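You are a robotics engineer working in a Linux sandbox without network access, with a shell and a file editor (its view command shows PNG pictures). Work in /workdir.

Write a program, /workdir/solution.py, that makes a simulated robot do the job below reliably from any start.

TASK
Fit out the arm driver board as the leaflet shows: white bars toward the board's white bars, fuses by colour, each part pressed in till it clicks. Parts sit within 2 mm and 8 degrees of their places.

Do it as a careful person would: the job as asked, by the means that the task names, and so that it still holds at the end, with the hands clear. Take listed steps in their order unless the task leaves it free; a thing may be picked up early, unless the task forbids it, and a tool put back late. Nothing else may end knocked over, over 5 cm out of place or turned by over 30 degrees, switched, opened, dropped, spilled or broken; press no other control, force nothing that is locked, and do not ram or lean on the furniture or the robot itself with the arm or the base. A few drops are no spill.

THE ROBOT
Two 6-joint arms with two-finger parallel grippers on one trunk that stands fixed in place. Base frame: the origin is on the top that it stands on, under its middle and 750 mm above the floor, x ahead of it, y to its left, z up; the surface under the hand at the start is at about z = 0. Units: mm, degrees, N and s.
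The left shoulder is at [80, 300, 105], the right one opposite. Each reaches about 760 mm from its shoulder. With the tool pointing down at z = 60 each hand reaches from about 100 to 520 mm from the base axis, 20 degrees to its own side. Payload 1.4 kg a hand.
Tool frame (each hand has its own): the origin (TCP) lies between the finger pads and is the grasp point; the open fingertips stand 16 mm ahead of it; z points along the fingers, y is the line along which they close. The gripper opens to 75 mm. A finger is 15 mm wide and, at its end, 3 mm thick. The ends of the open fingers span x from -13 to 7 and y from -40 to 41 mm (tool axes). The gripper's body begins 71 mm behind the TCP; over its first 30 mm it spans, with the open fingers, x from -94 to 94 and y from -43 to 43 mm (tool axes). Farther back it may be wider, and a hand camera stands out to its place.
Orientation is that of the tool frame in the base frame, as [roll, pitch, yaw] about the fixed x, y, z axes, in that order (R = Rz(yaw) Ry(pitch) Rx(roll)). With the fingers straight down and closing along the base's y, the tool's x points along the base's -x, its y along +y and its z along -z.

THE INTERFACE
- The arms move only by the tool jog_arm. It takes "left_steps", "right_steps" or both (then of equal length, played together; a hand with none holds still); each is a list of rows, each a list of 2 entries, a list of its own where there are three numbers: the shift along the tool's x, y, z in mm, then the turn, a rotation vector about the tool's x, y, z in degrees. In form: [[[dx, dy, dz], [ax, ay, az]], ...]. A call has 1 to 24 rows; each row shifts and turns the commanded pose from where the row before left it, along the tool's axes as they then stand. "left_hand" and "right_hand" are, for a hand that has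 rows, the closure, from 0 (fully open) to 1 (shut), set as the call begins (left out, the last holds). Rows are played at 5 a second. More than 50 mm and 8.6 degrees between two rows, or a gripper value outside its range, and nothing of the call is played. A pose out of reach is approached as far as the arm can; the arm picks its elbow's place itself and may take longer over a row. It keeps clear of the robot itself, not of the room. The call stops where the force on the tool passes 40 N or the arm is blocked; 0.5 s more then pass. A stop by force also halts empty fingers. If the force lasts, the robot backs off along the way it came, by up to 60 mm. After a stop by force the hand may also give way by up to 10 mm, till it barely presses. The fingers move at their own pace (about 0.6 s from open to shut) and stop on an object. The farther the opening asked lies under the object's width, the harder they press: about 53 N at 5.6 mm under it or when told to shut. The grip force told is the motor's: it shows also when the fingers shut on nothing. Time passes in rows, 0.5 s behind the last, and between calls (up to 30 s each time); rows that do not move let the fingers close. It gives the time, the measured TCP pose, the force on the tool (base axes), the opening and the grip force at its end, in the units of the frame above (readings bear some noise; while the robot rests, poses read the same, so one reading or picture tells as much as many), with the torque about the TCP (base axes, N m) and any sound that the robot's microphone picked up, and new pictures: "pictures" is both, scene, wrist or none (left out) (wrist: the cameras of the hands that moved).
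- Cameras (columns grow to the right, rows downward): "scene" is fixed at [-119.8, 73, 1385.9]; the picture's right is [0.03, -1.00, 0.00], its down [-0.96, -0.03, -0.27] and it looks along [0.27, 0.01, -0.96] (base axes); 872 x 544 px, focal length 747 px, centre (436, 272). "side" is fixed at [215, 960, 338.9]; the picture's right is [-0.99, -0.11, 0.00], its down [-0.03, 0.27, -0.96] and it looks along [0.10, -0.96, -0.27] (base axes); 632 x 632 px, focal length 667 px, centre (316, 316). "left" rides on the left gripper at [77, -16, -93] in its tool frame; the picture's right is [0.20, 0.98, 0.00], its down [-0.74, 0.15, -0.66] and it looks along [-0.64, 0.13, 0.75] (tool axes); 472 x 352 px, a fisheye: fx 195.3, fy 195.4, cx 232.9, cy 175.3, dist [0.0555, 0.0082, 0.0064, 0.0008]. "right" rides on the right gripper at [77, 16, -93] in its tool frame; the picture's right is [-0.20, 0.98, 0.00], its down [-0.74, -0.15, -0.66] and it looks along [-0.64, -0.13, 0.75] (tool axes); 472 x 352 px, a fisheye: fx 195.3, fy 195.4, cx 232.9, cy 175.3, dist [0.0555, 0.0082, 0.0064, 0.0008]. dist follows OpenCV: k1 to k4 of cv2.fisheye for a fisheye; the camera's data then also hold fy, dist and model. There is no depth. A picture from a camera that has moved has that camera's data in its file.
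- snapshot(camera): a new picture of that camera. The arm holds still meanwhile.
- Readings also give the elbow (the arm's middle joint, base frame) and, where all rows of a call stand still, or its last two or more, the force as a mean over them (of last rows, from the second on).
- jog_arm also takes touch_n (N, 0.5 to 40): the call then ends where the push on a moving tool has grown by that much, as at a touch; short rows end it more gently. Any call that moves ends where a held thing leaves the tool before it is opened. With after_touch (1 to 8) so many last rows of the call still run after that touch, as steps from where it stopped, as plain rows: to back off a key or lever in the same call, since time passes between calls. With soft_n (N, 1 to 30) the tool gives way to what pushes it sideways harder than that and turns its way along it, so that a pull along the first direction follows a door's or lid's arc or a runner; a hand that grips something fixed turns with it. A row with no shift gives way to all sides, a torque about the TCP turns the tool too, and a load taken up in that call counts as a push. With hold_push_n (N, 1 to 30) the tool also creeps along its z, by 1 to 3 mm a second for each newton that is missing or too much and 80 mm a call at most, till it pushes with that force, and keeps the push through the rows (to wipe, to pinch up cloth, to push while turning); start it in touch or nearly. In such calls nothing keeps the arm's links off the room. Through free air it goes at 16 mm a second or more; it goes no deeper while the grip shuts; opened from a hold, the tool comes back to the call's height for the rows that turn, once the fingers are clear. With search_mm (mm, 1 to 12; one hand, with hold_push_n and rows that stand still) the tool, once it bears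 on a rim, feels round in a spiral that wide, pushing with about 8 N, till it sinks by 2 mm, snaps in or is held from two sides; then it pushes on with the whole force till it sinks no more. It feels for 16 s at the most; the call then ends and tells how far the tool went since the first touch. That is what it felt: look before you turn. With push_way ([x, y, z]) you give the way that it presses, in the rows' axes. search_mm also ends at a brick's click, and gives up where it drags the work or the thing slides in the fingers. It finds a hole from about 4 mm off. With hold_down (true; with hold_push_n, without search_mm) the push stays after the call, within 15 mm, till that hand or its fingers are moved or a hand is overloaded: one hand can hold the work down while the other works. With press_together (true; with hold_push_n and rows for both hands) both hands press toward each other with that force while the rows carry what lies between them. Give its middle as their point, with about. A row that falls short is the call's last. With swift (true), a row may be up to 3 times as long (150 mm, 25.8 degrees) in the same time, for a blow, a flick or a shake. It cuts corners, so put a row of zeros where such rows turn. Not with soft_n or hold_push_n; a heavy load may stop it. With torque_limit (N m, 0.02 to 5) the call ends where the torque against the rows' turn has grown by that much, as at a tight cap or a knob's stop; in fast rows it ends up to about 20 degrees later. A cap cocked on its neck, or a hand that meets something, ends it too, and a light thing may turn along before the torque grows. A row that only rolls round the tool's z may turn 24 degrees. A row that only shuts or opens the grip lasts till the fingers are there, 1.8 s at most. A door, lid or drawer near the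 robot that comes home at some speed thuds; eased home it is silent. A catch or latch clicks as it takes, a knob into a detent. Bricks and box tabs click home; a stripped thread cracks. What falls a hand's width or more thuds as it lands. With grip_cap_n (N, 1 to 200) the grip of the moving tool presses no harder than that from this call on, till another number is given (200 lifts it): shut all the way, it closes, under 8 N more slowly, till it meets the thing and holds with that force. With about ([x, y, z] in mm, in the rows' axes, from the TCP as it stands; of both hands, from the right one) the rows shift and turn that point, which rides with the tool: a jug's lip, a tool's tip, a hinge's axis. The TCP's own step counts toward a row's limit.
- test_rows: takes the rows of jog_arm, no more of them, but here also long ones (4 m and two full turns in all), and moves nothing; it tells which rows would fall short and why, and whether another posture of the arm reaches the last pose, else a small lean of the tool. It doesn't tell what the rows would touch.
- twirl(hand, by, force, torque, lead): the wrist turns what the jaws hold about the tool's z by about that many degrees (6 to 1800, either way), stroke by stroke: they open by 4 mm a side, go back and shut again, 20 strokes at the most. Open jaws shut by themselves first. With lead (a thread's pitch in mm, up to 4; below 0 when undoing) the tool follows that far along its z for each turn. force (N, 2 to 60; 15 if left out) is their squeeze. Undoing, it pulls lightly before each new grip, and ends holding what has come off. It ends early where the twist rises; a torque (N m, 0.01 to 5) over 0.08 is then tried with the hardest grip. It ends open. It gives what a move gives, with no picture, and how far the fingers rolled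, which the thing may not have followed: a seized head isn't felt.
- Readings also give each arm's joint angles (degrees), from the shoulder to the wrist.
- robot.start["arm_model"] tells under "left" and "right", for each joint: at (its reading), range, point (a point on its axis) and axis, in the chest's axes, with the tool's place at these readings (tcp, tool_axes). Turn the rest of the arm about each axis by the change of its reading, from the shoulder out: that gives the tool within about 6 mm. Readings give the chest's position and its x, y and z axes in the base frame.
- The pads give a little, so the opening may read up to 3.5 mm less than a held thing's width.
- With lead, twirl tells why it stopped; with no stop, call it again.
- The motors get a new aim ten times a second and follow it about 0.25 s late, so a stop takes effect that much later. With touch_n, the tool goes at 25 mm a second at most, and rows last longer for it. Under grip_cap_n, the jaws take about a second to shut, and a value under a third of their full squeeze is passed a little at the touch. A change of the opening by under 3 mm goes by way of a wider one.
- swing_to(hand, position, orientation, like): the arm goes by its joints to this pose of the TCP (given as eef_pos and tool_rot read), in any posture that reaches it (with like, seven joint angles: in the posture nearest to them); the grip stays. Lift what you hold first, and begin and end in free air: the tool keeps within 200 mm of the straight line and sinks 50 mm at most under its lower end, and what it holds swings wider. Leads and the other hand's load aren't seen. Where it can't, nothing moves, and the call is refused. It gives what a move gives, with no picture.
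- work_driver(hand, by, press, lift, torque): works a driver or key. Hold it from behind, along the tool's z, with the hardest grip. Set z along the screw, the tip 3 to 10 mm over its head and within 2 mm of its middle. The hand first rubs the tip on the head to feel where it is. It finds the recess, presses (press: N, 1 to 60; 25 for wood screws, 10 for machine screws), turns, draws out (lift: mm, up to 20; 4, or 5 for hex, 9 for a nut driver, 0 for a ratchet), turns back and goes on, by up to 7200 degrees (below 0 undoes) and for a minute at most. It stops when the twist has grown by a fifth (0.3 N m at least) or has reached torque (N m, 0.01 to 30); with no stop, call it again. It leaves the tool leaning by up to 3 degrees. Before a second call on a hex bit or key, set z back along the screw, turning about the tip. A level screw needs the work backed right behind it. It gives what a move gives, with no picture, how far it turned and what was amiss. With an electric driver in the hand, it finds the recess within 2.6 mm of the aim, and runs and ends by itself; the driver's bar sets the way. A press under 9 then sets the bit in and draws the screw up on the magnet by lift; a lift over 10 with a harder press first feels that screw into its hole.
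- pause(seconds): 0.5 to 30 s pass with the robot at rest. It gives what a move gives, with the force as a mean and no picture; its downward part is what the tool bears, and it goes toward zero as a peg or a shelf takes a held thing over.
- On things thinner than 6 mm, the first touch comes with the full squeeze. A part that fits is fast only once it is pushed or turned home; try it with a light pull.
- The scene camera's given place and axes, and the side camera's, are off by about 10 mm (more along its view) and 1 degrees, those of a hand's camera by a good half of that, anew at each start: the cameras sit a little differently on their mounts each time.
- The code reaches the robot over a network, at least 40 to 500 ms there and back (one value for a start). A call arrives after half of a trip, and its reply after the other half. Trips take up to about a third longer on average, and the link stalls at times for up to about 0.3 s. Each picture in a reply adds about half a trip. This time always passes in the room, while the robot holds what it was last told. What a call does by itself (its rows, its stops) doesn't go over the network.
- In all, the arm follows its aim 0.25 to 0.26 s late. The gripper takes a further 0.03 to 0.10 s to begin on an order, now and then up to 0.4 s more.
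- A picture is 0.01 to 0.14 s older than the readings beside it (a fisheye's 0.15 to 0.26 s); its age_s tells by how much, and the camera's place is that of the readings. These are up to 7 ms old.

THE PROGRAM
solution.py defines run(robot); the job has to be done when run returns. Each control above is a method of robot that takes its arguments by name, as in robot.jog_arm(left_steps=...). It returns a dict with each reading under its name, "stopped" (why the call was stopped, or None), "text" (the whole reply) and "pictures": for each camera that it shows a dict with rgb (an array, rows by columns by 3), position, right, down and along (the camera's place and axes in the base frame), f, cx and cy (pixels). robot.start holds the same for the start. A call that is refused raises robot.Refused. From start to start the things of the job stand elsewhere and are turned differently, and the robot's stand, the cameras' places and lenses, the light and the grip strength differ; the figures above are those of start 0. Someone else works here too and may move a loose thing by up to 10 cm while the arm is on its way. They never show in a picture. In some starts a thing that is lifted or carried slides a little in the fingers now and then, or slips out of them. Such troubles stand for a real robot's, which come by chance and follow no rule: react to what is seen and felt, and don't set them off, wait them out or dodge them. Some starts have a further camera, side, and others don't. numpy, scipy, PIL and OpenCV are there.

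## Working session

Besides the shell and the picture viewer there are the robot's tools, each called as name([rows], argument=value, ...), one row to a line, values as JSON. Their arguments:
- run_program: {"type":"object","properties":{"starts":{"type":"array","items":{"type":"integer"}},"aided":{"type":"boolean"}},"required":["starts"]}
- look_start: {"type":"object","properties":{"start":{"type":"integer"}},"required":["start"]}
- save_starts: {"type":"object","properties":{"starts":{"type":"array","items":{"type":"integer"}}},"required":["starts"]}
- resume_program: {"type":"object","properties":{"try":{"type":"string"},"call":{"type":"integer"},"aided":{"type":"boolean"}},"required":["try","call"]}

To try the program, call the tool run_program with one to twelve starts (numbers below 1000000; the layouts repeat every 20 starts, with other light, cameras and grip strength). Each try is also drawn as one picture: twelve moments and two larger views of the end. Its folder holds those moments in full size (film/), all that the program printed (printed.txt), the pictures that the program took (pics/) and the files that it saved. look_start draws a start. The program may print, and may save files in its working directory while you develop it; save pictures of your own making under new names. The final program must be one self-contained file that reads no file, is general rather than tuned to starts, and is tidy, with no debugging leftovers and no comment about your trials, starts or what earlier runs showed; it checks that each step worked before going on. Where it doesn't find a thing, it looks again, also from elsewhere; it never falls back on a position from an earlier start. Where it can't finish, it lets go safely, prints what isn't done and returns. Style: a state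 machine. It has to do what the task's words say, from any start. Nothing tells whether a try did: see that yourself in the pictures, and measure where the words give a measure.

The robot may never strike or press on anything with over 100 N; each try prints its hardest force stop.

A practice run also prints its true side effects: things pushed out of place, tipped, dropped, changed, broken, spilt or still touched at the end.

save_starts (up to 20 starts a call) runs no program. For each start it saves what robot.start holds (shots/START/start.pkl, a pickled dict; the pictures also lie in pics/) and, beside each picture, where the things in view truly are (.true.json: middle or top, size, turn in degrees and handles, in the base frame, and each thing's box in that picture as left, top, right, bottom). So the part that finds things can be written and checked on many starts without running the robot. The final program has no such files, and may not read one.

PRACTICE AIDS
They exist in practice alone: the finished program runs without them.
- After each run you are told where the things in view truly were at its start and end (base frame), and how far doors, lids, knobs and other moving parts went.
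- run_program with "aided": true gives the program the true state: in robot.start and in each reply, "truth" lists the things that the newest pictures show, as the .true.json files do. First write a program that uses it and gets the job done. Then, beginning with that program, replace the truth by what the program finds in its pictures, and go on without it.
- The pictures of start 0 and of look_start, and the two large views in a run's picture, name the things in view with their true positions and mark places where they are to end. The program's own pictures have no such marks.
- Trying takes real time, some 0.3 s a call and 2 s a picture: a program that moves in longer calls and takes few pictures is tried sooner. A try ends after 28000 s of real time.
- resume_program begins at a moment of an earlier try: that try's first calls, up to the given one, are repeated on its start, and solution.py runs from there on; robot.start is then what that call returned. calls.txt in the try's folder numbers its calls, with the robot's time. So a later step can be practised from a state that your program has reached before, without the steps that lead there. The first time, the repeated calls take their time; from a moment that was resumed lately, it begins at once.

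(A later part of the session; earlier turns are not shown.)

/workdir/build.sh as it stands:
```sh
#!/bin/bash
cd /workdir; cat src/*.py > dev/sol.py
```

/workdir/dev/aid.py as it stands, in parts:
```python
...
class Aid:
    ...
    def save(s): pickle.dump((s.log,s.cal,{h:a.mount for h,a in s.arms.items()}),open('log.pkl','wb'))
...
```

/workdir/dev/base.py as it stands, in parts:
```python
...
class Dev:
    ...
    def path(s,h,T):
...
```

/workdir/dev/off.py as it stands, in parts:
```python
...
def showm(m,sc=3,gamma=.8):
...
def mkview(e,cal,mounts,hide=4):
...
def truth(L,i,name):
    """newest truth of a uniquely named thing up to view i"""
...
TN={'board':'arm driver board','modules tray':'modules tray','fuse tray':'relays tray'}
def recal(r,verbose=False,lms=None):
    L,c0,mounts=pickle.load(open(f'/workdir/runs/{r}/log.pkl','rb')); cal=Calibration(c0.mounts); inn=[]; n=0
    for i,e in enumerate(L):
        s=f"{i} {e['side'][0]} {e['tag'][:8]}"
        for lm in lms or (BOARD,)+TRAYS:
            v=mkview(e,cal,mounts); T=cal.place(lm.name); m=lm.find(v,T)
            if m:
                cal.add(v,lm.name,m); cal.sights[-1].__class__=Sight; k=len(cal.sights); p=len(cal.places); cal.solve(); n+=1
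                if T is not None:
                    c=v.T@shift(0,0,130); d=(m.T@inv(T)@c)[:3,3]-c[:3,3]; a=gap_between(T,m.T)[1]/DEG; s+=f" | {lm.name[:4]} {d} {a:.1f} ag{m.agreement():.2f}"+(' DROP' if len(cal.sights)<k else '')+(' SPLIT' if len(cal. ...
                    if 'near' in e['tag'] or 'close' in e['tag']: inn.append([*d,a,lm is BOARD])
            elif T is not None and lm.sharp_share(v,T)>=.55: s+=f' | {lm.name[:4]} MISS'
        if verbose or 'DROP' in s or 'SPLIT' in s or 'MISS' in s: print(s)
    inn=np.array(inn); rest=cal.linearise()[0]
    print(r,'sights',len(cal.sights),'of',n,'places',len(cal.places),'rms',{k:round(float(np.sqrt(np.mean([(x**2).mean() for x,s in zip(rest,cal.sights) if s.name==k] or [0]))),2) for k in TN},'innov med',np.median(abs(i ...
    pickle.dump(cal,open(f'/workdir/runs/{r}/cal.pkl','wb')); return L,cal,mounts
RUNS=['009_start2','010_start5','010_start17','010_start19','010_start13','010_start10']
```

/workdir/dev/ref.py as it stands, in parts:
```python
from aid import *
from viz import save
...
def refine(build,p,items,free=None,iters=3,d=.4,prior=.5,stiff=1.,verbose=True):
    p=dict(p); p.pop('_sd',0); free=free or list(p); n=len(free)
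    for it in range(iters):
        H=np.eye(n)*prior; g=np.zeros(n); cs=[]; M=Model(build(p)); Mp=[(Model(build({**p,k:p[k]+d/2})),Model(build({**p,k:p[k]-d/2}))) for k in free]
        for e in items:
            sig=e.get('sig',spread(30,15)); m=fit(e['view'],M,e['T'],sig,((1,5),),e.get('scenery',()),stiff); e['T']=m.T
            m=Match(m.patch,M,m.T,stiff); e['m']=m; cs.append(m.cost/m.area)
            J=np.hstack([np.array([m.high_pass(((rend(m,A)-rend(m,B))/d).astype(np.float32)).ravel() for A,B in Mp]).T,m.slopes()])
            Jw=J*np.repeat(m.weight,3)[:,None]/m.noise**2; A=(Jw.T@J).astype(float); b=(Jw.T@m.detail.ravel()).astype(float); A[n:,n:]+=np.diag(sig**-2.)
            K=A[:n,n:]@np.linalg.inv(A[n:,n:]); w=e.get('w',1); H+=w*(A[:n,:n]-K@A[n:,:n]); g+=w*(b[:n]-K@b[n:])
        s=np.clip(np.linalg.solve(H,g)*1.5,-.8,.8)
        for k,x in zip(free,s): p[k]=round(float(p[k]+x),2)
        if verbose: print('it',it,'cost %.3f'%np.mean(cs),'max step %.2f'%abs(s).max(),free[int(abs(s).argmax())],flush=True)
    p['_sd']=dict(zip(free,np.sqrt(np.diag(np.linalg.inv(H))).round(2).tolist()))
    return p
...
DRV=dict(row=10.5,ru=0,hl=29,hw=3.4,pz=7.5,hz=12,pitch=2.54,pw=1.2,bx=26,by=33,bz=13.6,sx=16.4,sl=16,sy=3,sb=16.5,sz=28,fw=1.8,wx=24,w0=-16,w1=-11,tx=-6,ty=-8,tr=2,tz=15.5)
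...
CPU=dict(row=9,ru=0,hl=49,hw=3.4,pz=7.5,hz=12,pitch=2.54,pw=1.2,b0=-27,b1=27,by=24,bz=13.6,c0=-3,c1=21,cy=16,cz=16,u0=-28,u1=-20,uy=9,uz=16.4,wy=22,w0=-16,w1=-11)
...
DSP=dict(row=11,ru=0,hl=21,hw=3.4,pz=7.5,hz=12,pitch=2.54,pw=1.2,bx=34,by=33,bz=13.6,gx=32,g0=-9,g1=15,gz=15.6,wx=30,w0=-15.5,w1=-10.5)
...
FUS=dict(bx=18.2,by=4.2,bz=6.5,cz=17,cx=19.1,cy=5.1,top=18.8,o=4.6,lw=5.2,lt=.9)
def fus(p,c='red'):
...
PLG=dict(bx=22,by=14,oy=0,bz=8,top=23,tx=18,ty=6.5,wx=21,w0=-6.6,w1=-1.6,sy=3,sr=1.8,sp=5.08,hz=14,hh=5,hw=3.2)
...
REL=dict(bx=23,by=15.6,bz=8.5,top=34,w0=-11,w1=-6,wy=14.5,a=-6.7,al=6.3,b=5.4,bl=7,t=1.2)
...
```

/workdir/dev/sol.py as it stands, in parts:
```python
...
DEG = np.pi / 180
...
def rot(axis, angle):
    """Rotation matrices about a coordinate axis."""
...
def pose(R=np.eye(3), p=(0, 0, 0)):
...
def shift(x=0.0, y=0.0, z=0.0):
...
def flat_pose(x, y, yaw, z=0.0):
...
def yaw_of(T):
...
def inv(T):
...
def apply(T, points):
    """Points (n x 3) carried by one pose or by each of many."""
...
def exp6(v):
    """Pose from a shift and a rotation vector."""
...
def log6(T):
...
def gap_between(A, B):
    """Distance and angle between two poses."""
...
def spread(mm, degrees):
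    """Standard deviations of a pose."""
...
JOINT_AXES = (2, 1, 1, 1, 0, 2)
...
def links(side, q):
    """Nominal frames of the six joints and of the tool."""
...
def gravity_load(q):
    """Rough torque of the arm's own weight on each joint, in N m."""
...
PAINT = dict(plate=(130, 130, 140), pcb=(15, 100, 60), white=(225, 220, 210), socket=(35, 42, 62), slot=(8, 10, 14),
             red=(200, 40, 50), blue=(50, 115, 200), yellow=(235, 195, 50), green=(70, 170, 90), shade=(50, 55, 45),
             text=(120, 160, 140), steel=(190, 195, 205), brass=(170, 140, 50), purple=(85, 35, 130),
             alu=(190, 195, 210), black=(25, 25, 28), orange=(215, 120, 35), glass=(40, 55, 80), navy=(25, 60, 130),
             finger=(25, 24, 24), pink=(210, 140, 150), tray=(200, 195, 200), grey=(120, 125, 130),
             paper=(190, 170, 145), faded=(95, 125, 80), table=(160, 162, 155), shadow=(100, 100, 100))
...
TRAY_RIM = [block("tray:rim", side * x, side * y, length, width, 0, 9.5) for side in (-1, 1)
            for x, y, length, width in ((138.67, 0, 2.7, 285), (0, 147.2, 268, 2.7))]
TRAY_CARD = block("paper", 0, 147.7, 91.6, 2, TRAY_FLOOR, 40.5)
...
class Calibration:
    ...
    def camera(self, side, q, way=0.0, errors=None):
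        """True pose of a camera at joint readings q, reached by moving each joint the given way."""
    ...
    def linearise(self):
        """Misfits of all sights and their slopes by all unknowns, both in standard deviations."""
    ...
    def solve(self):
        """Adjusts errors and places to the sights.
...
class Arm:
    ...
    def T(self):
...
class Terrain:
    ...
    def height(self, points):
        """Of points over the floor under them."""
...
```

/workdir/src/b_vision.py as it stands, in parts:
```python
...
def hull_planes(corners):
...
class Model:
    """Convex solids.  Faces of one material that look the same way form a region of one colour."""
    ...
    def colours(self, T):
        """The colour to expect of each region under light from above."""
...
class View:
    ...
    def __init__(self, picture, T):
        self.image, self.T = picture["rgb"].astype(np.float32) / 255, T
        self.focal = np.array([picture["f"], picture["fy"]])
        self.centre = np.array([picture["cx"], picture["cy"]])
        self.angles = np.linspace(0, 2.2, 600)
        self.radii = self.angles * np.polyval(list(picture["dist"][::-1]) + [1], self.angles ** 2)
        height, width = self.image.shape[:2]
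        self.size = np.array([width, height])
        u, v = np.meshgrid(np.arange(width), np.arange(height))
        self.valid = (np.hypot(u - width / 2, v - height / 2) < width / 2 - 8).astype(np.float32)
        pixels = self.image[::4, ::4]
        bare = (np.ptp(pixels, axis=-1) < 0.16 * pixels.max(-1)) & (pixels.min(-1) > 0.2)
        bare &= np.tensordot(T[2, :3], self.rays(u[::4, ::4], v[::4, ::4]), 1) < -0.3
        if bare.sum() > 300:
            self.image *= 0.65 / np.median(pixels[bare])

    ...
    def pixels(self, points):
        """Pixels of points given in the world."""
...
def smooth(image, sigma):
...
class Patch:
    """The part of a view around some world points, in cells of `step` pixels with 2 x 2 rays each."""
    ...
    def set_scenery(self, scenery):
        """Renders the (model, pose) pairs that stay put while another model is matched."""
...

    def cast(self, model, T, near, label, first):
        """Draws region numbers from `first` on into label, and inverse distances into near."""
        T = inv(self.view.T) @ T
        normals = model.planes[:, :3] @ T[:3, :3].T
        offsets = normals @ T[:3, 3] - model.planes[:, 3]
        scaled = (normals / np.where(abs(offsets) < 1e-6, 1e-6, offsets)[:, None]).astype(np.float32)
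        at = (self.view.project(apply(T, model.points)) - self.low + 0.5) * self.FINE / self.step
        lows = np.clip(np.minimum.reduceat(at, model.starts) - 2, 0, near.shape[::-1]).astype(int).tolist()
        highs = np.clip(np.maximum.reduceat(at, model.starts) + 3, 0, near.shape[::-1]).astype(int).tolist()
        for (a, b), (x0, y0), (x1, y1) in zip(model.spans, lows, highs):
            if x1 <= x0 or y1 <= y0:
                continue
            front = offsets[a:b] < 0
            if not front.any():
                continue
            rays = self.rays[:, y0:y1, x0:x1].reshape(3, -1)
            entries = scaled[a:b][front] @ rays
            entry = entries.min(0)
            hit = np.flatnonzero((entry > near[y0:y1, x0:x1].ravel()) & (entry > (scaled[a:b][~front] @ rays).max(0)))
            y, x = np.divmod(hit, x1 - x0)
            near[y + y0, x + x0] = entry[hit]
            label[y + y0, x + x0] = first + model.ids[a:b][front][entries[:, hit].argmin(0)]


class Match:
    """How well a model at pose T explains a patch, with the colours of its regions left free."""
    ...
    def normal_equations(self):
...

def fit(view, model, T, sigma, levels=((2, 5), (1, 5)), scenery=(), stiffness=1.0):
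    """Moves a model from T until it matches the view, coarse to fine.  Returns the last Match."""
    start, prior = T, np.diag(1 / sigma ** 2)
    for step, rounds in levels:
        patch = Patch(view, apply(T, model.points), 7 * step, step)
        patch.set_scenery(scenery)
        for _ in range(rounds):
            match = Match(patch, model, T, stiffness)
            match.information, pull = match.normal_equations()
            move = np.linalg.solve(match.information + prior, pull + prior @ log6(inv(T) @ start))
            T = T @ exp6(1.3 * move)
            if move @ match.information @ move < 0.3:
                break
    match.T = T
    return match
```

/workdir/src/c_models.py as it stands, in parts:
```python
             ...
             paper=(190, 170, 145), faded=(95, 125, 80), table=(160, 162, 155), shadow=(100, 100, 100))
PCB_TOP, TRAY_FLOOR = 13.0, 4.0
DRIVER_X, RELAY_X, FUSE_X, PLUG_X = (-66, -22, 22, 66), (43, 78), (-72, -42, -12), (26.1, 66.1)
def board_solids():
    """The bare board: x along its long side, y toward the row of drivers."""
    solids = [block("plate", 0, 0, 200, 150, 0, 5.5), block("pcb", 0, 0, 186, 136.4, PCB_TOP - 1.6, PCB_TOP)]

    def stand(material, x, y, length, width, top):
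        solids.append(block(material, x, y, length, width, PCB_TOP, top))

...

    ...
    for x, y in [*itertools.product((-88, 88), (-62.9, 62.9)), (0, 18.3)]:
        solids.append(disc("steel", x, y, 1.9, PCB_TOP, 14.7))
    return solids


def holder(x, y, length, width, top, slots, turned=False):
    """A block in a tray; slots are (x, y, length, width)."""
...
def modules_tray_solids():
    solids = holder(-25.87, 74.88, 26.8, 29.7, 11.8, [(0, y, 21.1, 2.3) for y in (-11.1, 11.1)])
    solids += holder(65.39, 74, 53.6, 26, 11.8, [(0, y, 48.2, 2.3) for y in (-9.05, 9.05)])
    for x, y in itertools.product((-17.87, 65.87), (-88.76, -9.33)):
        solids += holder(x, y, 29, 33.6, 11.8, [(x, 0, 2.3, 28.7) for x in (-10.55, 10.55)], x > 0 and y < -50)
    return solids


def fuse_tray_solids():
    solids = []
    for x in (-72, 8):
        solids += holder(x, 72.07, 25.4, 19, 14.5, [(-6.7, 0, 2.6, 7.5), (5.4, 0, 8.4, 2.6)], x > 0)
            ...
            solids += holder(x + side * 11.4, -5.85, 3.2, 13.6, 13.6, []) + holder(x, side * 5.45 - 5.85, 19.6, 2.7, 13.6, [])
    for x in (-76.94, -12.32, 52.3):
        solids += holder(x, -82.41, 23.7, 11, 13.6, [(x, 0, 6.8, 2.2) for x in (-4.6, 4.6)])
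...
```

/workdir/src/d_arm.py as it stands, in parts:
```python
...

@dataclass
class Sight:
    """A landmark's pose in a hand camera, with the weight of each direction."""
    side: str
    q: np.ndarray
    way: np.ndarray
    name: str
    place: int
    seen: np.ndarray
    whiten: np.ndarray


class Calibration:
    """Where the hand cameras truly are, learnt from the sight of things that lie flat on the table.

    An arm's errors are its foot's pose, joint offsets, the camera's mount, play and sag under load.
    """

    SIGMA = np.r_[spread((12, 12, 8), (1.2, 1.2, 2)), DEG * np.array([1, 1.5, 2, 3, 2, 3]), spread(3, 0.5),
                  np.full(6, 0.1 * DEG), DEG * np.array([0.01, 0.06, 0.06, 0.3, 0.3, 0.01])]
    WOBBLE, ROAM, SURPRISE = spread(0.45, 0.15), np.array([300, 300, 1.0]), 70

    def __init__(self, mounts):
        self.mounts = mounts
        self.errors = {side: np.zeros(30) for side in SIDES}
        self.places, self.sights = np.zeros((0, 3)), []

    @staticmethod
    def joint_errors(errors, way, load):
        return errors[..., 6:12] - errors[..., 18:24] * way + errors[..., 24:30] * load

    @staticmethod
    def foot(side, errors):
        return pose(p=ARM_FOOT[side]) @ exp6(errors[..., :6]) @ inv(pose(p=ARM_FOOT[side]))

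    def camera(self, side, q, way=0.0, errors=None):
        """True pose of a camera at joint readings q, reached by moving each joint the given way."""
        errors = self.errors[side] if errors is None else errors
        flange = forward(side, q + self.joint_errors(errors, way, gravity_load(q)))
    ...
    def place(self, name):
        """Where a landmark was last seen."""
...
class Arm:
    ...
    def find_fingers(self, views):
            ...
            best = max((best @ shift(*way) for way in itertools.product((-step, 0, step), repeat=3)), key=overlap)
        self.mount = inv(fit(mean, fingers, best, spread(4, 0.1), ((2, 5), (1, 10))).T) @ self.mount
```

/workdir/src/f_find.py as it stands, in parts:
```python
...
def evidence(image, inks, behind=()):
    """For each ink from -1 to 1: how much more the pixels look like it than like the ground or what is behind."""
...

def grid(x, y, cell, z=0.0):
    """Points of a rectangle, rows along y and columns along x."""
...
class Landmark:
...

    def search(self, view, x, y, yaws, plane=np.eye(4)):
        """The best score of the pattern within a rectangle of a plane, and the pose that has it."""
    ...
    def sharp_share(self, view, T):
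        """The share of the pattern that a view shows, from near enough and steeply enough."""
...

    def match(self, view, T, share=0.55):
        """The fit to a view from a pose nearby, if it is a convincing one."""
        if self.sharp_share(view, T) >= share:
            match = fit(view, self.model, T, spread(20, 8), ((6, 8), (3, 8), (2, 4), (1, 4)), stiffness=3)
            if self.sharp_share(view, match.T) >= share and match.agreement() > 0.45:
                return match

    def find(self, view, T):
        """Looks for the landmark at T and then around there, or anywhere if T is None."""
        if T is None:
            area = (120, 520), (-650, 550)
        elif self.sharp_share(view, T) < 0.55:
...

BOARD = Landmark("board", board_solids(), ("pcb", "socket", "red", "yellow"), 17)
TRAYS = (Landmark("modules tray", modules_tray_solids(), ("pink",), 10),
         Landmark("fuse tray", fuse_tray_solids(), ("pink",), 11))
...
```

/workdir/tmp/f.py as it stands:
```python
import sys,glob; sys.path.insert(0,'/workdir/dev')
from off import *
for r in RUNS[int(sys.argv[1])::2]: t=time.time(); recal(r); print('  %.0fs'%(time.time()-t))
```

```bash
cd /workdir; export OMP_NUM_THREADS=1 OPENBLAS_NUM_THREADS=1; cat > tmp/k.py <<'EOF'
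import sys,glob; sys.path.insert(0,'/workdir/dev')
from off import *
import sol
D=[]
for r in RUNS:
    cal=pickle.load(open(f'runs/{r}/cal.pkl','rb')); rest,J=cal.linearise(); S=cal.sights; n=len(S)
    J=J.reshape(6*n,-1); x0=np.r_[cal.errors['left']/cal.SIGMA,cal.errors['right']/cal.SIGMA,np.zeros(cal.places.size)]; y=rest.ravel()-J@x0
    G={}; raw=[]
    def add(name,i,k,nk,C2,seen2=None,both=False):
        s=S[i]; P=flat_pose(*cal.places[s.place]); d=s.whiten@(log6(inv(P)@C2@(s.seen if seen2 is None else seen2))-r0)
        M=G.setdefault(name,np.zeros((6*n,2*nk))); M[6*i:6*i+6,k+nk*(s.side=='right' and not both)]=d
    for i,s in enumerate(S):
        C=cal.camera(s.side,s.q,s.way); P=flat_pose(*cal.places[s.place]); r0=log6(inv(P)@C@s.seen); F=links(s.side,s.q)
        raw.append((s.name,(inv(C)@P)[:3,3]-s.seen[:3,3],np.linalg.norm(s.seen[:3,3])))
        def mv(j,v): return F[j]@exp6(v)@inv(F[j])@C
        ld=gravity_load(s.q)
        for j in range(6):
            ax=np.eye(6)[3+JOINT_AXES[j]]
            for k in range(3): add('link mm',i,3*j+k,18,mv(j,np.eye(6)[k])); add('tilt .3deg',i,3*j+k,18,mv(j,np.eye(6)[3+k]*.3*DEG))
            add('gain .3deg/rad',i,j,6,mv(j,ax*.3*DEG*s.q[j]))
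            for k,f in enumerate((np.sin,np.cos)): add('ecc .3deg',i,2*j+k,12,mv(j,ax*.3*DEG*f(s.q[j]))); add('ecc2 .1deg',i,2*j+k,12,mv(j,ax*.1*DEG*f(2*s.q[j])))
            add('load sign .1deg',i,j,6,mv(j,ax*.1*DEG*np.tanh(ld[j]/.1))); add('load x3',i,j,6,mv(j,ax*3*cal.SIGMA[24+j]*ld[j])); add('way .1',i,j,6,mv(j,ax*.1*DEG*s.way[j]))
        k=list(TN).index(s.name); sc=s.seen.copy(); sc[:3,3]*=1.005; add('model scale .5%',i,k,3,C,sc,True); add('model z',i,k,3,C,s.seen@shift(0,0,1),True)
        sc=s.seen.copy(); sc[2,3]*=1.005; add('focal .5%',i,0,1,C,sc)
        for k in range(3): add('cam rot 1deg',i,k,3,C@exp6(np.eye(6)[3+k]*DEG)); add('cam 5mm',i,k,3,C@exp6(np.eye(6)[k]*5))
    D.append((J,y,G))
def ev(names,sig=1.2,show=False):
    tot=0; rs=[]
    for J,y,G in D:
        A=np.hstack([J]+[G[k]*w for k,w in names])/sig; z=y/sig; N=A.T@A+np.eye(A.shape[1]); x=-np.linalg.solve(N,A.T@z); r=z+A@x
        tot+=r@r+x@x+np.linalg.slogdet(N)[1]+2*len(y)*np.log(sig); rs.append(np.sqrt((r**2).mean())*sig)
        if show: k,w=names[-1]; print('    ',(x[-G[k].shape[1]:]*w))
    return tot,np.mean(rs)
base=[]
for step in range(4):
    b=ev(base); print('base',base,b); res=[]
    for k in D[0][2]:
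        e=min((ev(base+[(k,w)])+(w,) for w in(.3,1,3))); res.append((e[0]-b[0],k,e[2],e[1]))
    res.sort(); print('  ',[(int(a),k,w,round(float(r),2)) for a,k,w,r in res[:7]]); base.append(res[0][1:3]); 
    if 'mm' not in res[0][1] and 'tilt' not in res[0][1]: ev(base,show=True)
EOF
python tmp/k.py | cut -c1-330
```

```text
base [] (np.float64(5298.49177344656), np.float64(1.4710887840998714))
   [(-232, 'model z', 1, 1.37), (-229, 'model scale .5%', 1, 1.37), (-58, 'link mm', 1, 1.41), (-46, 'load sign .1deg', 1, 1.44), (-35, 'ecc .3deg', 0.3, 1.43), (-34, 'ecc2 .1deg', 1, 1.4), (-34, 'way .1', 1, 1.47)]
     [-0.93 -0.56  1.5  -0.   -0.   -0.  ]
     [-0.58  0.01  0.55 -0.   -0.   -0.  ]
     [-1.01 -0.11  1.3  -0.   -0.   -0.  ]
     [-0.84 -0.92  1.7  -0.   -0.   -0.  ]
     [-0.63  0.37  0.41 -0.   -0.   -0.  ]
     [-0.88 -0.93  1.87 -0.   -0.   -0.  ]
base [('model z', 1)] (np.float64(5065.693807445316), np.float64(1.3725388304680353))
   [(-69, 'model scale .5%', 1, 1.33), (-41, 'load sign .1deg', 1, 1.34), (-33, 'way .1', 1, 1.37), (-31, 'ecc2 .1deg', 1, 1.3), (-27, 'ecc .3deg', 0.3, 1.33), (-26, 'link mm', 1, 1.32), (-25, 'cam 5mm', 1, 1.37)]
     [ 0.21  1.21 -0.62 -0.   -0.   -0.  ]
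     [ 0.46  1.22 -0.94 -0.   -0.   -0.  ]
     [ 0.93  0.84 -0.25 -0.   -0.   -0.  ]
     [ 0.06  1.6  -0.43 -0.   -0.   -0.  ]
     [-0.01  1.1  -0.02 -0.   -0.   -0.  ]
     [-0.4   1.15 -0.76 -0.   -0.   -0.  ]
base [('model z', 1), ('model scale .5%', 1)] (np.float64(4996.686351829581), np.float64(1.3311410290402736))
   [(-43, 'load sign .1deg', 1, 1.3), (-30, 'way .1', 1, 1.33), (-25, 'cam 5mm', 1, 1.33), (-8, 'ecc .3deg', 0.3, 1.3), (-8, 'ecc2 .1deg', 0.3, 1.31), (-6, 'gain .3deg/rad', 0.3, 1.31), (-5, 'link mm', 0.3, 1.32)]
     [ 0.   -0.   -0.03  1.15  0.05 -0.16  0.   -0.   -0.02  1.37  0.21 -0.07]
     [ 0.    0.01  0.03  2.43  0.48  0.14 -0.   -0.   -0.02  0.05  0.77 -0.11]
     [-0.   -0.01  0.01  0.74  0.08  0.29 -0.   -0.    0.04  0.1   0.47 -0.04]
     [ 0.    0.03 -0.01  1.34  0.65  0.05 -0.    0.01  0.02  0.35  0.66 -0.26]
     [ 0.   -0.    0.01  1.07  0.08 -0.09 -0.   -0.03 -0.02  0.16  0.98  0.02]
     [ 0.    0.01 -0.    0.22  1.13 -0.19 -0.    0.06  0.06  2.    1.5   0.34]
base [('model z', 1), ('model scale .5%', 1), ('load sign .1deg', 1)] (np.float64(4952.689752720382), np.float64(1.30125599924673))
   [(-30, 'way .1', 1, 1.3), (-24, 'cam 5mm', 1, 1.3), (-6, 'ecc2 .1deg', 0.3, 1.29), (-5, 'ecc .3deg', 0.3, 1.28), (-3, 'gain .3deg/rad', 0.3, 1.28), (-3, 'load sign .1deg', 1, 1.3), (-2, 'link mm', 0.3, 1.29)]
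     [-0.89 -0.38  0.05 -0.42 -0.96 -1.04 -0.51 -0.04 -0.04 -0.51 -0.91 -0.94]
     [-0.74 -0.18  0.12 -0.44 -0.54 -1.07 -0.42  0.02  0.18 -0.78 -0.68 -1.61]
     [-0.78 -0.13 -0.09 -0.35 -1.19 -1.46 -0.68 -0.    0.17 -0.52 -0.62 -1.11]
     [-0.37  0.06  0.49 -1.16 -1.04 -1.48 -0.48 -0.25  0.04 -0.5  -0.57 -1.57]
     [-0.6  -0.39  0.22 -0.85 -0.63 -1.52 -0.94 -0.12  0.25 -0.29 -0.6  -0.96]
     [-0.78 -0.35  0.07 -0.8  -0.92 -0.82 -0.45 -0.06  0.01 -0.83 -0.74 -1.85]
```

```bash
cd /workdir; export OMP_NUM_THREADS=1 OPENBLAS_NUM_THREADS=1; python - <<'EOF'
s=open('/workdir/tmp/k.py').read(); s=s[:s.index('base=[]')]
s+='''
# parameters shared by all runs and both arms
names=['model z','model scale .5%','load sign .1deg','way .1','load x3']; N=0; g=0
for J,y,G in D:
    S=np.hstack([(G[k][:,:G[k].shape[1]//2]+G[k][:,G[k].shape[1]//2:]) for k in names]); A=np.hstack([J,G['cam 5mm']]); W=np.eye(len(y))-A@np.linalg.solve(A.T@A+1.7*np.eye(A.shape[1]),A.T)
    N=N+S.T@W@S; g=g+S.T@W@y
C=np.linalg.inv(N+np.eye(len(N))*.3); x=-C@g; i=0
for k in names: n=D[0][2][k].shape[1]//2; print(k,x[i:i+n],'+-',1.3*np.sqrt(np.diag(C))[i:i+n]); i+=n
'''
open('/workdir/tmp/k2.py','w').write(s)
EOF
python tmp/k2.py
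```

```text
model z [-0.25  0.96  1.18] +- [1.17 1.18 1.18]
model scale .5% [ 0.19  1.27 -0.59] +- [0.16 0.19 0.16]
load sign .1deg [ 0.    0.33 -0.45  1.39  1.38 -0.27] +- [2.37 2.08 2.19 0.24 0.4  1.51]
way .1 [-1.26 -0.34  0.23 -1.21 -1.61 -2.67] +- [0.29 0.31 0.3  0.3  0.3  0.3 ]
load x3 [ 0.    0.26  0.52  0.31 -0.23 -0.01] +- [2.37 0.1  0.23 0.11 0.25 2.37]
```

```bash
cd /workdir; export OMP_NUM_THREADS=1 OPENBLAS_NUM_THREADS=1; python - <<'EOF'
p='/workdir/src/d_arm.py'; s=open(p).read()
s=s.replace('''DEG * np.array([1, 1.5, 2, 3, 2, 3]), spread(3, 0.5),
                  np.full(6, 0.1 * DEG), DEG''','''DEG * np.array([1, 1.5, 2, 3, 2, 3]), spread(6, 0.6),
                  np.full(6, 0.06 * DEG), DEG''')
s=s.replace('''        return errors[..., 6:12] - errors[..., 18:24] * way + errors[..., 24:30] * load
''','''        play = DEG * np.array([0.12, 0.03, 0, 0.11, 0.14, 0.24]) + errors[..., 18:24]
        sag = DEG * np.array([0, 0.05, 0.05, 0.2, 0, 0]) + errors[..., 24:30]
        lean = DEG * np.array([0, 0, 0, 0.14, 0.14, 0])
        return errors[..., 6:12] - play * way + sag * load + lean * np.tanh(load / 0.1)
''')
s=s.replace("spread(0.45, 0.15), np.array([300, 300, 1.0]), 70","spread(0.55, 0.18), np.array([300, 300, 1.0]), 55")
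open(p,'w').write(s)
p='/workdir/src/c_models.py'; s=open(p).read()
s=s.replace("PCB_TOP, TRAY_FLOOR = 13.0, 4.0","PCB_TOP, TRAY_FLOOR = 14.6, 4.0")
for a,b in (('21.4','23.0'),('23.8','25.4'),('23.3','24.9'),('PCB_TOP, 14.7','PCB_TOP, 16.3'),('150, 0, 5.5','150, 1.6, 7.1')): s=s.replace(a,b)
s=s.replace("holder(-25.87, 74.88, 26.8, 29.7, 11.8,","holder(-26.03, 75.36, 27, 29.9, 11.9,").replace("holder(65.39, 74, 53.6, 26, 11.8,","holder(65.8, 74.47, 53.9, 26.1, 11.9,").replace("(-17.87, 65.87), (-88.76, -9.33)","(-17.98, 66.29), (-89.32, -9.39)").replace("holder(x, y, 29, 33.6, 11.8,","holder(x, y, 29.2, 33.8, 11.9,")
s=s.replace("for x in (-72, 8):","for x in (-71.8, 8):").replace("72.07","71.86").replace("(-76.94, -12.32, 52.3)","(-76.7, -12.28, 52.14)").replace("-82.41","-82.16")
open(p,'w').write(s)
p='/workdir/src/f_find.py'; s=open(p).read(); s=s.replace('"yellow"), 17)','"yellow"), 19)'); open(p,'w').write(s)
EOF
./build.sh; python tmp/f.py 0 > tmp/o0 2>&1 & python tmp/f.py 1 > tmp/o1 2>&1; wait; cat tmp/o0 tmp/o1 | grep -v MISS | cut -c1-220; python tmp/k2.py
```

```text
009_start2 sights 41 of 41 places 3 rms {'board': 0.86, 'modules tray': 0.89, 'fuse tray': 1.04} innov med [0.49 0.3  0.27 0.25] 90% [1.17 0.86 1.04 0.69]
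  17s
010_start17 sights 38 of 38 places 3 rms {'board': 1.17, 'modules tray': 1.28, 'fuse tray': 1.31} innov med [0.55 0.24 0.47 0.42] 90% [0.7  0.53 0.97 0.65]
  15s
41 r tray rel | fuse [ 3.02 17.48  1.82] 4.3 ag0.74 SPLIT
010_start13 sights 44 of 44 places 4 rms {'board': 1.33, 'modules tray': 1.26, 'fuse tray': 1.04} innov med [0.81 0.66 0.31 0.36] 90% [1.32 1.07 0.74 0.57]
  16s
010_start5 sights 39 of 39 places 3 rms {'board': 1.17, 'modules tray': 0.99, 'fuse tray': 1.09} innov med [0.48 0.44 0.46 0.36] 90% [0.72 1.61 0.94 0.59]
  12s
010_start19 sights 35 of 35 places 3 rms {'board': 1.23, 'modules tray': 1.33, 'fuse tray': 1.24} innov med [0.44 0.65 0.42 0.44] 90% [2.12 1.23 1.58 0.86]
  14s
11 r survey | boar [12.06 -3.1  -2.34] 5.3 ag0.49 DROP
16 l board | boar [-64.09 -32.98  -0.89] 1.2 ag0.74 SPLIT
33 l near pur | modu [17.97  2.83 -0.47] 1.3 ag0.83 SPLIT
38 r board | boar [ 3.12  3.84 -5.99] 4.5 ag0.61 DROP
51 r near gre | boar [-0.15 -2.78  2.62] 1.0 ag0.61 DROP | fuse [-0.63  0.31  0.16] 0.6 ag0.82
010_start10 sights 39 of 42 places 5 rms {'board': 1.12, 'modules tray': 1.07, 'fuse tray': 1.09} innov med [0.63 0.82 0.5  0.54] 90% [1.15 2.39 1.4  0.95]
  16s
model z [0.68 0.2  0.53] +- [1.18 1.19 1.19]
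model scale .5% [0.28 0.08 0.04] +- [0.18 0.22 0.19]
load sign .1deg [ 0.    0.39 -0.5  -0.07  0.03 -0.12] +- [2.37 2.08 2.21 0.29 0.47 1.66]
way .1 [-0.08 -0.08  0.19 -0.18 -0.29 -0.42] +- [0.19 0.21 0.2  0.2  0.2  0.22]
load x3 [ 0.   -0.02  0.22  0.11 -0.27 -0.  ] +- [2.37 0.11 0.26 0.12 0.29 2.37]
```

```bash
cd /workdir; export OMP_NUM_THREADS=1 OPENBLAS_NUM_THREADS=1; python - <<'EOF'
p='/workdir/src/b_vision.py'; s=open(p).read()
s=s[:s.index('def fit(')]+'''@dataclass
class Fit:
    T: np.ndarray
    information: np.ndarray
    matches: list

    @property
    def agreement(self):
        return np.average([match.agreement() for match in self.matches],
                          weights=[np.sqrt(match.area) + 1e-6 for match in self.matches])


def fit(views, model, T, sigma, levels=((2, 5), (1, 5)), scenery=(), stiffness=1.0, wobble=0.0):
    """Moves a model from T until it matches the views, coarse to fine.

    Sigma tells how far it may be from T, in its own axes; each camera may be off by about `wobble`.
    """
    start, prior = T, np.diag(1 / sigma ** 2) if sigma.ndim == 1 else np.linalg.inv(sigma)
    play, offsets = np.diag(spread(wobble, 0.3 * wobble) ** 2), np.zeros((len(views), 6))
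    for step, rounds in levels:
        patches = [Patch(view, apply(T, model.points), 7 * step, step) for view in views]
        for patch in patches:
            patch.set_scenery([*scenery, *patch.view.scenery])
        for _ in range(rounds):
            matches = [Match(patch, model, T @ exp6(offset), stiffness) for patch, offset in zip(patches, offsets)]
            normals, pulls = map(np.array, zip(*(match.normal_equations() for match in matches)))
            yields = np.linalg.inv(np.eye(6) + normals @ play)
            pulls = 1.3 * pulls + np.einsum("nij,nj->ni", normals, offsets)
            information = (yields @ normals).sum(0)
            move = np.linalg.solve(information + prior,
                                   np.einsum("nij,nj->i", yields, pulls) + prior @ log6(inv(T) @ start))
            T, before = T @ exp6(move), offsets
            offsets = np.einsum("nij,nj->ni", play @ yields, pulls - normals @ move)
            change = move + offsets - before
            if np.einsum("ni,nij,nj", change, normals, change) < 0.5 * len(views):
                break
    return Fit(T, information, matches)
'''
s=s.replace("self.image, self.T = picture[\"rgb\"].astype(np.float32) / 255, T","self.image, self.T, self.scenery = picture[\"rgb\"].astype(np.float32) / 255, T, []")
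open(p,'w').write(s)
p='/workdir/src/d_arm.py'; s=open(p).read()
s=s.replace("fit(mean, fingers","fit([mean], fingers")
open(p,'w').write(s)
p='/workdir/src/f_find.py'; s=open(p).read()
a=s.index('    def match(self'); b=s.index('    def find(self')
s=s[:a]+'''    def match(self, view, T, share=0.55):
        """The fit to a view from a pose nearby, if it is a convincing one."""
        if self.sharp_share(view, T) < share:
            return None
        best = fit([view], self.model, T, spread(4, 1.5), ((2, 5), (1, 4)), stiffness=3)
        if best.agreement < 0.6 or gap_between(T, best.T)[0] > 3:
            wide = fit([view], self.model, T, spread(20, 8), ((6, 8), (3, 8), (2, 4), (1, 4)), stiffness=3)
            best = max(best, wide, key=lambda found: found.agreement)
        return best if self.sharp_share(view, best.T) >= share and best.agreement > 0.47 else None

'''+s[b:]
s+='''

def sphere(count):
    """Evenly spread directions."""
    z, angle = 1 - (2 * np.arange(count) + 1) / count, 2.39996 * np.arange(count)
    return np.c_[np.sqrt(1 - z * z) * np.cos(angle), np.sqrt(1 - z * z) * np.sin(angle), z]


def turns(ups, count):
    """Rotations that bring each of a thing's directions `ups` to the top, at evenly spread yaws."""
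    level = np.array([Rotation.align_vectors([(0, 0, 1)], [up])[0].as_matrix() for up in ups])
    return (rot(2, np.arange(count) * 2 * np.pi / count)[:, None] @ level).reshape(-1, 3, 3)


class Looks:
    """A part as dots of ink seen from many directions, to try thousands of poses quickly."""

    DIRECTIONS, DOTS = sphere(200), 200

    def __init__(self, solids, inks):
        self.inks, corners = inks, np.vstack([corners for _, corners in solids])
        self.centre, radius = (corners.min(0) + corners.max(0)) / 2, np.linalg.norm(np.ptp(corners, axis=0)) / 2
        self.corners = corners[ConvexHull(corners).vertices]
        self.dots, self.dot_inks, self.areas, self.radius = [], [], [], radius
        planes = [hull_planes(corners) for _, corners in solids]
        names = np.array([inks.index(material.split(":")[0]) for material, _ in solids])
        k = np.arange(1200) + 0.5
        plate = radius * np.sqrt(k / len(k))[:, None] * np.c_[np.cos(2.39996 * k), np.sin(2.39996 * k), 0 * k]
        for direction, R in zip(self.DIRECTIONS, turns(self.DIRECTIONS, 1)):
            feet, heights = self.centre + plate @ R, []
            for faces in planes:
                slope = faces[:, :3] @ direction + 1e-9
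                levels = -(feet @ faces[:, :3].T + faces[:, 3]) / slope
                top = levels[:, slope > 0].min(1)
                heights.append(np.where(top > levels[:, slope < 0].max(1), top, -np.inf))
            top = np.max(heights, 0)
            hits = np.flatnonzero(np.isfinite(top))
            chosen = hits[np.linspace(0, len(hits) - 1, self.DOTS).astype(int)]
            self.dots.append(feet[chosen] + top[chosen, None] * direction)
            self.dot_inks.append(names[np.argmax(heights, 0)[chosen]])
            self.areas.append(np.pi * radius ** 2 * len(hits) / len(k))
        self.dots, self.dot_inks, self.areas = map(np.array, (self.dots, self.dot_inks, self.areas))

    def lying(self, R, spot):
        """Poses with the middle over a spot and the lowest corner at its height."""
        places = spot - R @ self.centre
        places[:, 2] = spot[2] - (R[:, 2] @ self.corners.T).min(1)
        return pose(R, places)

    def marks(self, view, spot, reach, scenery):
        """The evidence for each ink around a spot."""
        patch = Patch(view, spot + (self.radius + reach) * sphere(20), 2)
        marks = evidence(patch.image, self.inks, patch.backdrops(scenery)) * patch.valid[..., None]
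        return patch, np.pad(smooth(marks, 0.8), ((1, 1), (1, 1), (0, 0)))

    def scores(self, marked, poses, shifts):
        """For each pose and each shift of it: the evidence under its dots, in mm2 and in the mean over the views."""
        total, weights, middle = 0, 0, apply(poses, [self.centre]).mean((0, 1))
        for patch, marks in marked:
            view = patch.view
            direction = ((apply(inv(poses), [view.T[:3, 3]])[:, 0] - self.centre) @ self.DIRECTIONS.T).argmax(1)
            at = view.pixels(apply(poses, self.dots[direction])) - patch.low + 1.5
            moves = np.rint(view.pixels(middle + shifts) - view.pixels(middle)).astype(np.int32)
            column = np.clip(at[..., :1].astype(np.int32) + moves[:, 0], 0, marks.shape[1] - 1)
            row = np.clip(at[..., 1:].astype(np.int32) + moves[:, 1], 0, marks.shape[0] - 1)
            found = marks.ravel()[(row * marks.shape[1] + column) * marks.shape[2] + self.dot_inks[direction][..., None]]
            weight = 1 / np.linalg.norm(view.T[:3, 3] - middle)
            total, weights = total + weight * found.mean(1) * self.areas[direction][:, None], weights + weight
        return total / weights

    def climb(self, marked, poses, shifts, keep):
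        """The best few poses, each at its best shift, and their scores."""
        scores = np.vstack([self.scores(marked, batch, shifts) for batch in np.array_split(poses, len(poses) // 200 + 1)])
        order = np.argsort(-scores.max(1))[:keep]
        return pose(p=shifts[scores[order].argmax(1)]) @ poses[order], scores[order].max(1)

    def search(self, marked, poses, reach):
        """Distinct poses that suit the evidence, the best first."""
        steps = np.arange(-reach, reach + 1, 4)
        poses = self.climb(marked, poses, np.array(list(itertools.product(steps, steps, [0]))), 24)[0]
        about = shift(*self.centre)
        for mm, degrees in ((2, 9), (1, 4.5)):
            nudges = about @ exp6(np.c_[np.zeros((7, 3)), np.vstack([np.zeros(3), np.eye(3), -np.eye(3)]) * degrees * DEG])
            shifts = mm * np.array(list(itertools.product((-1, 0, 1), repeat=3)))
            poses, scores = zip(*(self.climb(marked, T @ nudges @ inv(about), shifts, 1) for T in poses))
            poses, scores = np.vstack(poses), np.hstack(scores)
        distinct = []
        for T in poses[np.argsort(-scores)][:(scores > 0.75 * scores.max()).sum() or 1]:
            if all(gap_between(T, known)[1] > 25 * DEG for known in distinct):
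                distinct.append(T)
        return distinct
'''
open(p,'w').write(s)
p='/workdir/src/b_vision.py'; s=open(p).read()
s=s.replace('''    def cast(self, model''','''    def backdrops(self, scenery):
        """The scenery in its paint, several times and a little shifted; where there is none, the table."""
        self.set_scenery(scenery)
        self.colours[0] = np.array(PAINT["table"]) / 255
        image = self.colours.astype(np.float32)[self.label[::self.FINE, ::self.FINE]]
        return [np.roll(image, way, (0, 1)) for way in ((0, 0), (-2, -1), (1, -2), (2, 1), (-1, 2))]

    def cast(self, model''')
open(p,'w').write(s)
EOF
./build.sh
python - <<'EOF'
p='/workdir/dev/ref.py'; s=open(p).read()
s=s.replace("from aid import *","from off import *").replace("m=fit(e['view'],M,e['T'],sig,((1,5),),e.get('scenery',()),stiff); e['T']=m.T\n            m=Match(m.patch,M,m.T,stiff)","m=fit([e['view']],M,e['T'],sig,((1,5),),e.get('scenery',()),stiff); e['T']=m.T\n            m=Match(m.matches[0].patch,M,m.T,stiff)").replace("s.T=T;","s.T=T; s.scenery=[];")
s=s[:s.index('def search')]+s[s.index('def grid('):].replace('def grid(','def sheet(')
open(p,'w').write(s)
p='/workdir/dev/off.py'; s=open(p).read()
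s=s.replace("m.agreement()","m.agreement")
s+='''
def load(r):
    L,c0,mounts=pickle.load(open(f'/workdir/runs/{r}/log.pkl','rb')); cal=pickle.load(open(f'/workdir/runs/{r}/cal.pkl','rb')); return L,cal,mounts
TRAY_EDGE=Model(TRAY_RIM+[TRAY_CARD])
def scenery_of(cal):
    S=[(BOARD.model,cal.place('board'))]
    for t in TRAYS: S+=[(t.model,cal.place(t.name)),(TRAY_EDGE,cal.place(t.name))]
    return S
def gauge_of(L,cal):
    A=[];B=[]
    for n in TN: A.append(truth(L,len(L)-1,TN[n])[:2,3]); B.append(cal.place(n)[:2,3])
    A,B=np.array(A),np.array(B); a,b=A-A.mean(0),B-B.mean(0); th=np.arctan2((a[:,0]*b[:,1]-a[:,1]*b[:,0]).sum(),(a*b).sum())
    return flat_pose(*B.mean(0),th)@shift(*-A.mean(0))
'''
open(p,'w').write(s)
EOF
cat > tmp/g.py <<'EOF'
import sys; sys.path.insert(0,'/workdir/dev')
from ref import *
K={'driver':(drv,DRV),'processor':(cpu,CPU),'display':(dsp,DSP),'relay':(rel,REL),'terminal':(plg,PLG),'red fuse':(fus,FUS),'blue fuse':(lambda p:fus(p,'blue'),FUS),'yellow fuse':(lambda p:fus(p,'yellow'),FUS)}
L,cal,mounts=load('009_start2'); Gg=gauge_of(L,cal); S=scenery_of(cal); R=turns(sphere(60),20); out={}; ims=[]
for k,(b,p) in K.items():
    so=b(p); t0=time.time(); lk=Looks(so,sorted({m.split(':')[0] for m,c in so})); M=Model(so); t1=time.time(); groups={}
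    for e in L:
        if 'thing' in e and k in e['tag']: groups.setdefault(tuple(e['thing']['centre']),[]).append(e)
    for c,es in groups.items():
        t=es[0]['thing']; V=[mkview(e,cal,mounts) for e in es]; spot=apply(Gg,[[c[0],c[1],4*(t['foot_top_z'][0]>2)]])[0]; t2=time.time()
        mk=[lk.marks(v,spot+(0,0,12),12,S) for v in V[:2]]; C=lk.search(mk,lk.lying(R,spot),8); t3=time.time()
        F=[fit(V[:2],M,T,spread(4,12),((1,8),),S[1:],2,.6) for T in C[:4]]; sc=[lk.scores(mk,f.T[None],np.zeros((1,3)))[0,0] for f in F]
        print(k,c,t['yaw'],t['tilt'],'%.1f %.1f %.1f'%(t1-t0,t3-t2,time.time()-t3),len(C))
        for f,s in zip(F,sc): T=inv(Gg)@f.T; print('     ',apply(T,[lk.centre])[0]-c,'yaw %.0f tilt %.0f'%(yaw_of(T)/DEG,np.arccos(T[2,2])/DEG),'ag %.2f sc %.0f'%(f.agreement,s))
        f=max(zip(F,sc),key=lambda x:x[0].agreement+x[1]/max(sc))[0]; f=fit(V,M,f.T,spread(4,12),((1,8),),S[1:],2,.6); out.setdefault(k,[]).extend(dict(view=v,T=m.T,scenery=S[1:],sig=spread(.7,1)) for v,m in zip(V,f.matches))
        ims+=[showm(m,100/max(m.patch.width,m.patch.height)) for m in f.matches[:2]]
save('a',ims,4); pickle.dump(out,open('tmp/items.pkl','wb'))
EOF
python tmp/g.py
```

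```text
driver (337.0, 58.0, 12.0) -91.0 106 0.3 0.2 0.4 6
      [ 0.95  2.65 -1.97] yaw 89 tilt 108 ag 0.29 sc 66
      [ 2.14 -2.24  1.15] yaw -176 tilt 82 ag 0.05 sc 42
      [-0.78 -0.02  0.81] yaw -91 tilt 106 ag 0.18 sc 65
      [-0.64 -1.15  0.41] yaw -145 tilt 83 ag 0.04 sc 95
driver (260.0, 193.0, 19.0) 169.0 6 0.3 0.2 0.1 1
      [-0.89 -2.   -5.46] yaw 168 tilt 9 ag 0.30 sc 148
driver (311.0, 299.0, 18.0) -180.0 0 0.3 0.2 0.3 3
      [-0.62  0.07  0.59] yaw -179 tilt 1 ag 0.28 sc 134
      [-2.07 -6.11 -2.01] yaw -0 tilt 2 ag 0.08 sc 149
      [ 0.97 -2.97 -0.61] yaw 92 tilt 11 ag 0.14 sc 158
driver (180.0, -68.0, 14.0) -137.0 0 0.3 0.2 0.1 1
      [-0.81 -0.39 -0.98] yaw -136 tilt 3 ag 0.30 sc 155
processor (476.0, 144.0, 12.0) -119.0 0 0.3 0.2 0.1 1
      [-0.14  0.8  -1.  ] yaw -119 tilt 5 ag 0.37 sc 74
display (422.0, 348.0, 13.0) -17.0 4 0.2 0.2 0.3 4
      [-2.37  1.28  0.04] yaw -16 tilt 7 ag 0.70 sc 141
      [ 2.    6.95 -1.13] yaw -17 tilt 167 ag 0.27 sc 153
      [-3.45 -0.53  1.  ] yaw 154 tilt 153 ag 0.08 sc 141
      [-2.52  6.81 -0.42] yaw 62 tilt 143 ag 0.20 sc 90
relay (191.0, -355.0, 17.0) 115.0 0 0.1 0.2 0.2 3
      [ 3.16  1.51 -0.06] yaw 115 tilt 1 ag 0.75 sc 318
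      [3.83 0.14 7.14] yaw 116 tilt 170 ag 0.17 sc 201
      [ 4.49  3.89 -1.15] yaw -71 tilt 178 ag 0.25 sc 229
relay (480.0, -14.0, 17.0) 120.0 0 0.1 0.2 0.2 18
      [-0.48 10.59 -9.09] yaw -152 tilt 88 ag 0.26 sc 236
      [ 0.62  1.81 -2.25] yaw 120 tilt 0 ag 0.74 sc 343
      [2.41 5.03 0.52] yaw 119 tilt 167 ag 0.20 sc 253
      [-0.68  4.52 -4.04] yaw -56 tilt 157 ag 0.19 sc 253
terminal (326.0, -397.0, 16.0) -90.0 0 0.1 0.2 0.3 9
      [ 3.97  0.21 -2.81] yaw -89 tilt 1 ag 0.69 sc 151
      [ 7.58 -1.76 -3.23] yaw -77 tilt 135 ag 0.27 sc 136
      [ 4.08  2.2  -0.89] yaw -91 tilt 105 ag 0.34 sc 147
      [6.99 0.17 0.02] yaw -89 tilt 178 ag 0.30 sc 124
terminal (444.0, -206.0, 16.0) -13.0 0 0.1 0.2 0.2 13
      [2.49 3.44 2.27] yaw 167 tilt 176 ag 0.27 sc 74
      [ 1.62  3.52 -1.16] yaw -18 tilt 154 ag 0.29 sc 77
      [ 1.94  3.49 -0.45] yaw 158 tilt 149 ag 0.17 sc 67
      [ 3.82  6.29 -2.72] yaw -8 tilt 168 ag 0.17 sc 53
red fuse (235.0, -342.0, 6.0) 83.0 87 0.1 0.2 0.2 5
      [ 2.33  2.07 -0.08] yaw -97 tilt 86 ag 0.58 sc 5
      [ 8.83 -0.15  1.37] yaw -97 tilt 93 ag 0.52 sc 12
      [ 9.36  1.23 -0.38] yaw 83 tilt 94 ag 0.51 sc 9
      [8.26 0.45 3.26] yaw 80 tilt 120 ag 0.40 sc 7
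blue fuse (217.0, -427.0, 11.0) 90.0 116 0.1 0.2 0.1 16
      [11.07  0.78 -5.12] yaw 90 tilt 59 ag 0.57 sc 83
      [10.79 -2.15 -5.77] yaw -139 tilt 71 ag 0.33 sc 63
      [10.35  0.15 -3.61] yaw -91 tilt 67 ag 0.37 sc 103
      [13.49 -2.07 -8.75] yaw 57 tilt 66 ag 0.22 sc 54
yellow fuse (185.0, -250.0, 2.0) 38.0 87 0.1 0.2 0.2 15
      [ 6.3  -6.86 -0.69] yaw 37 tilt 76 ag 0.46 sc 78
      [ 5.72 -6.92  2.67] yaw -143 tilt 103 ag 0.44 sc 104
      [ 6.59 -6.55 -1.22] yaw -141 tilt 77 ag 0.47 sc 101
      [ 2.26 -3.12  3.33] yaw -142 tilt 94 ag 0.45 sc 104
```

View /workdir/tmp/a.png

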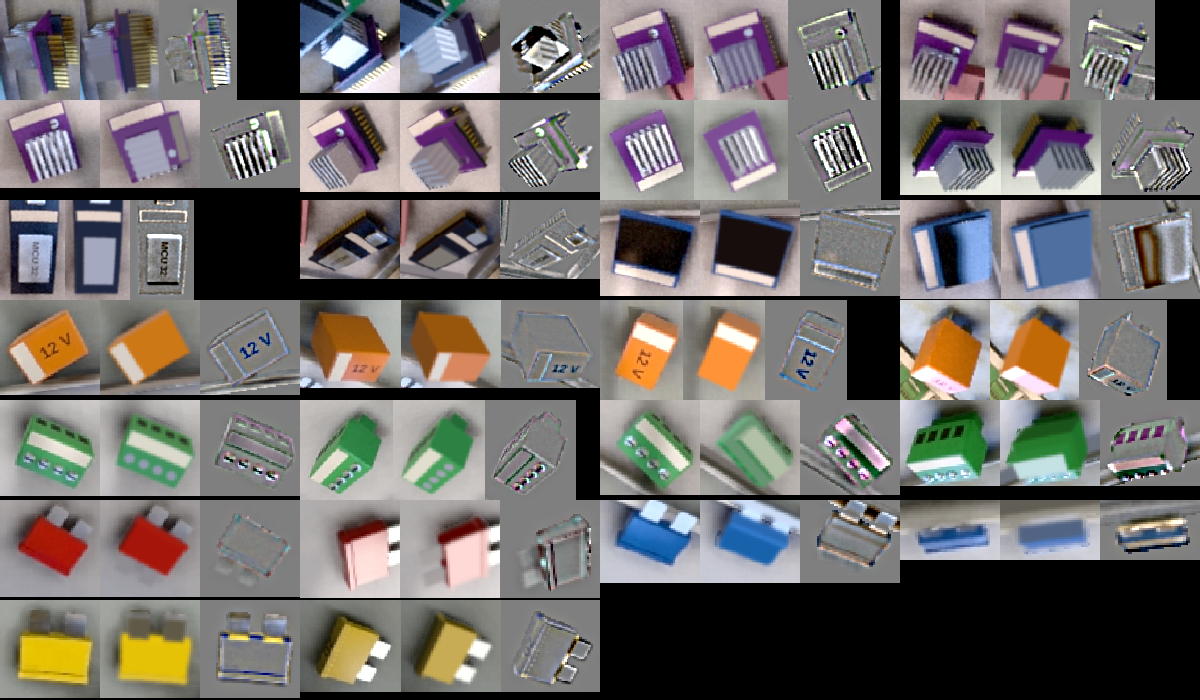

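```bash
cd /workdir; export OMP_NUM_THREADS=1 OPENBLAS_NUM_THREADS=1; cat > tmp/h.py <<'EOF'
import sys; sys.path.insert(0,'/workdir/dev')
from ref import *
L,cal,mounts=load('009_start2'); Gg=gauge_of(L,cal); ims=[]
def crop(e,v,p,mm=24,px=250):
    d=np.linalg.norm(p-v.T[:3,3]); r=int(mm*200/d); c=v.pixels(p[None])[0].astype(int); im=np.pad(e['pic']['rgb'],((200,200),(200,200),(0,0)))[c[1]+200-r:c[1]+200+r,c[0]+200-r:c[0]+200+r]
    return cv2.resize((255*(im/255.)**.7).astype(np.uint8),(px,px),interpolation=cv2.INTER_CUBIC)
for e in L:
    if 'near purple' in e['tag'] and e['thing']['tilt']<10: ims.append(crop(e,mkview(e,cal,mounts),apply(Gg,[e['thing']['centre']])[0]))
L=pickle.load(open('runs/006_start2/log.pkl','rb'))[0]
for e in L:
    if e['cam'] and 'driver' in e['tag']: ims.append(cv2.resize((255*(e['pic']['rgb'][200:440,200:440]/255.)**.7).astype(np.uint8),(250,250)))
save('a',ims[:12],6)
EOF
python tmp/h.py
```

```text
(no output)
```

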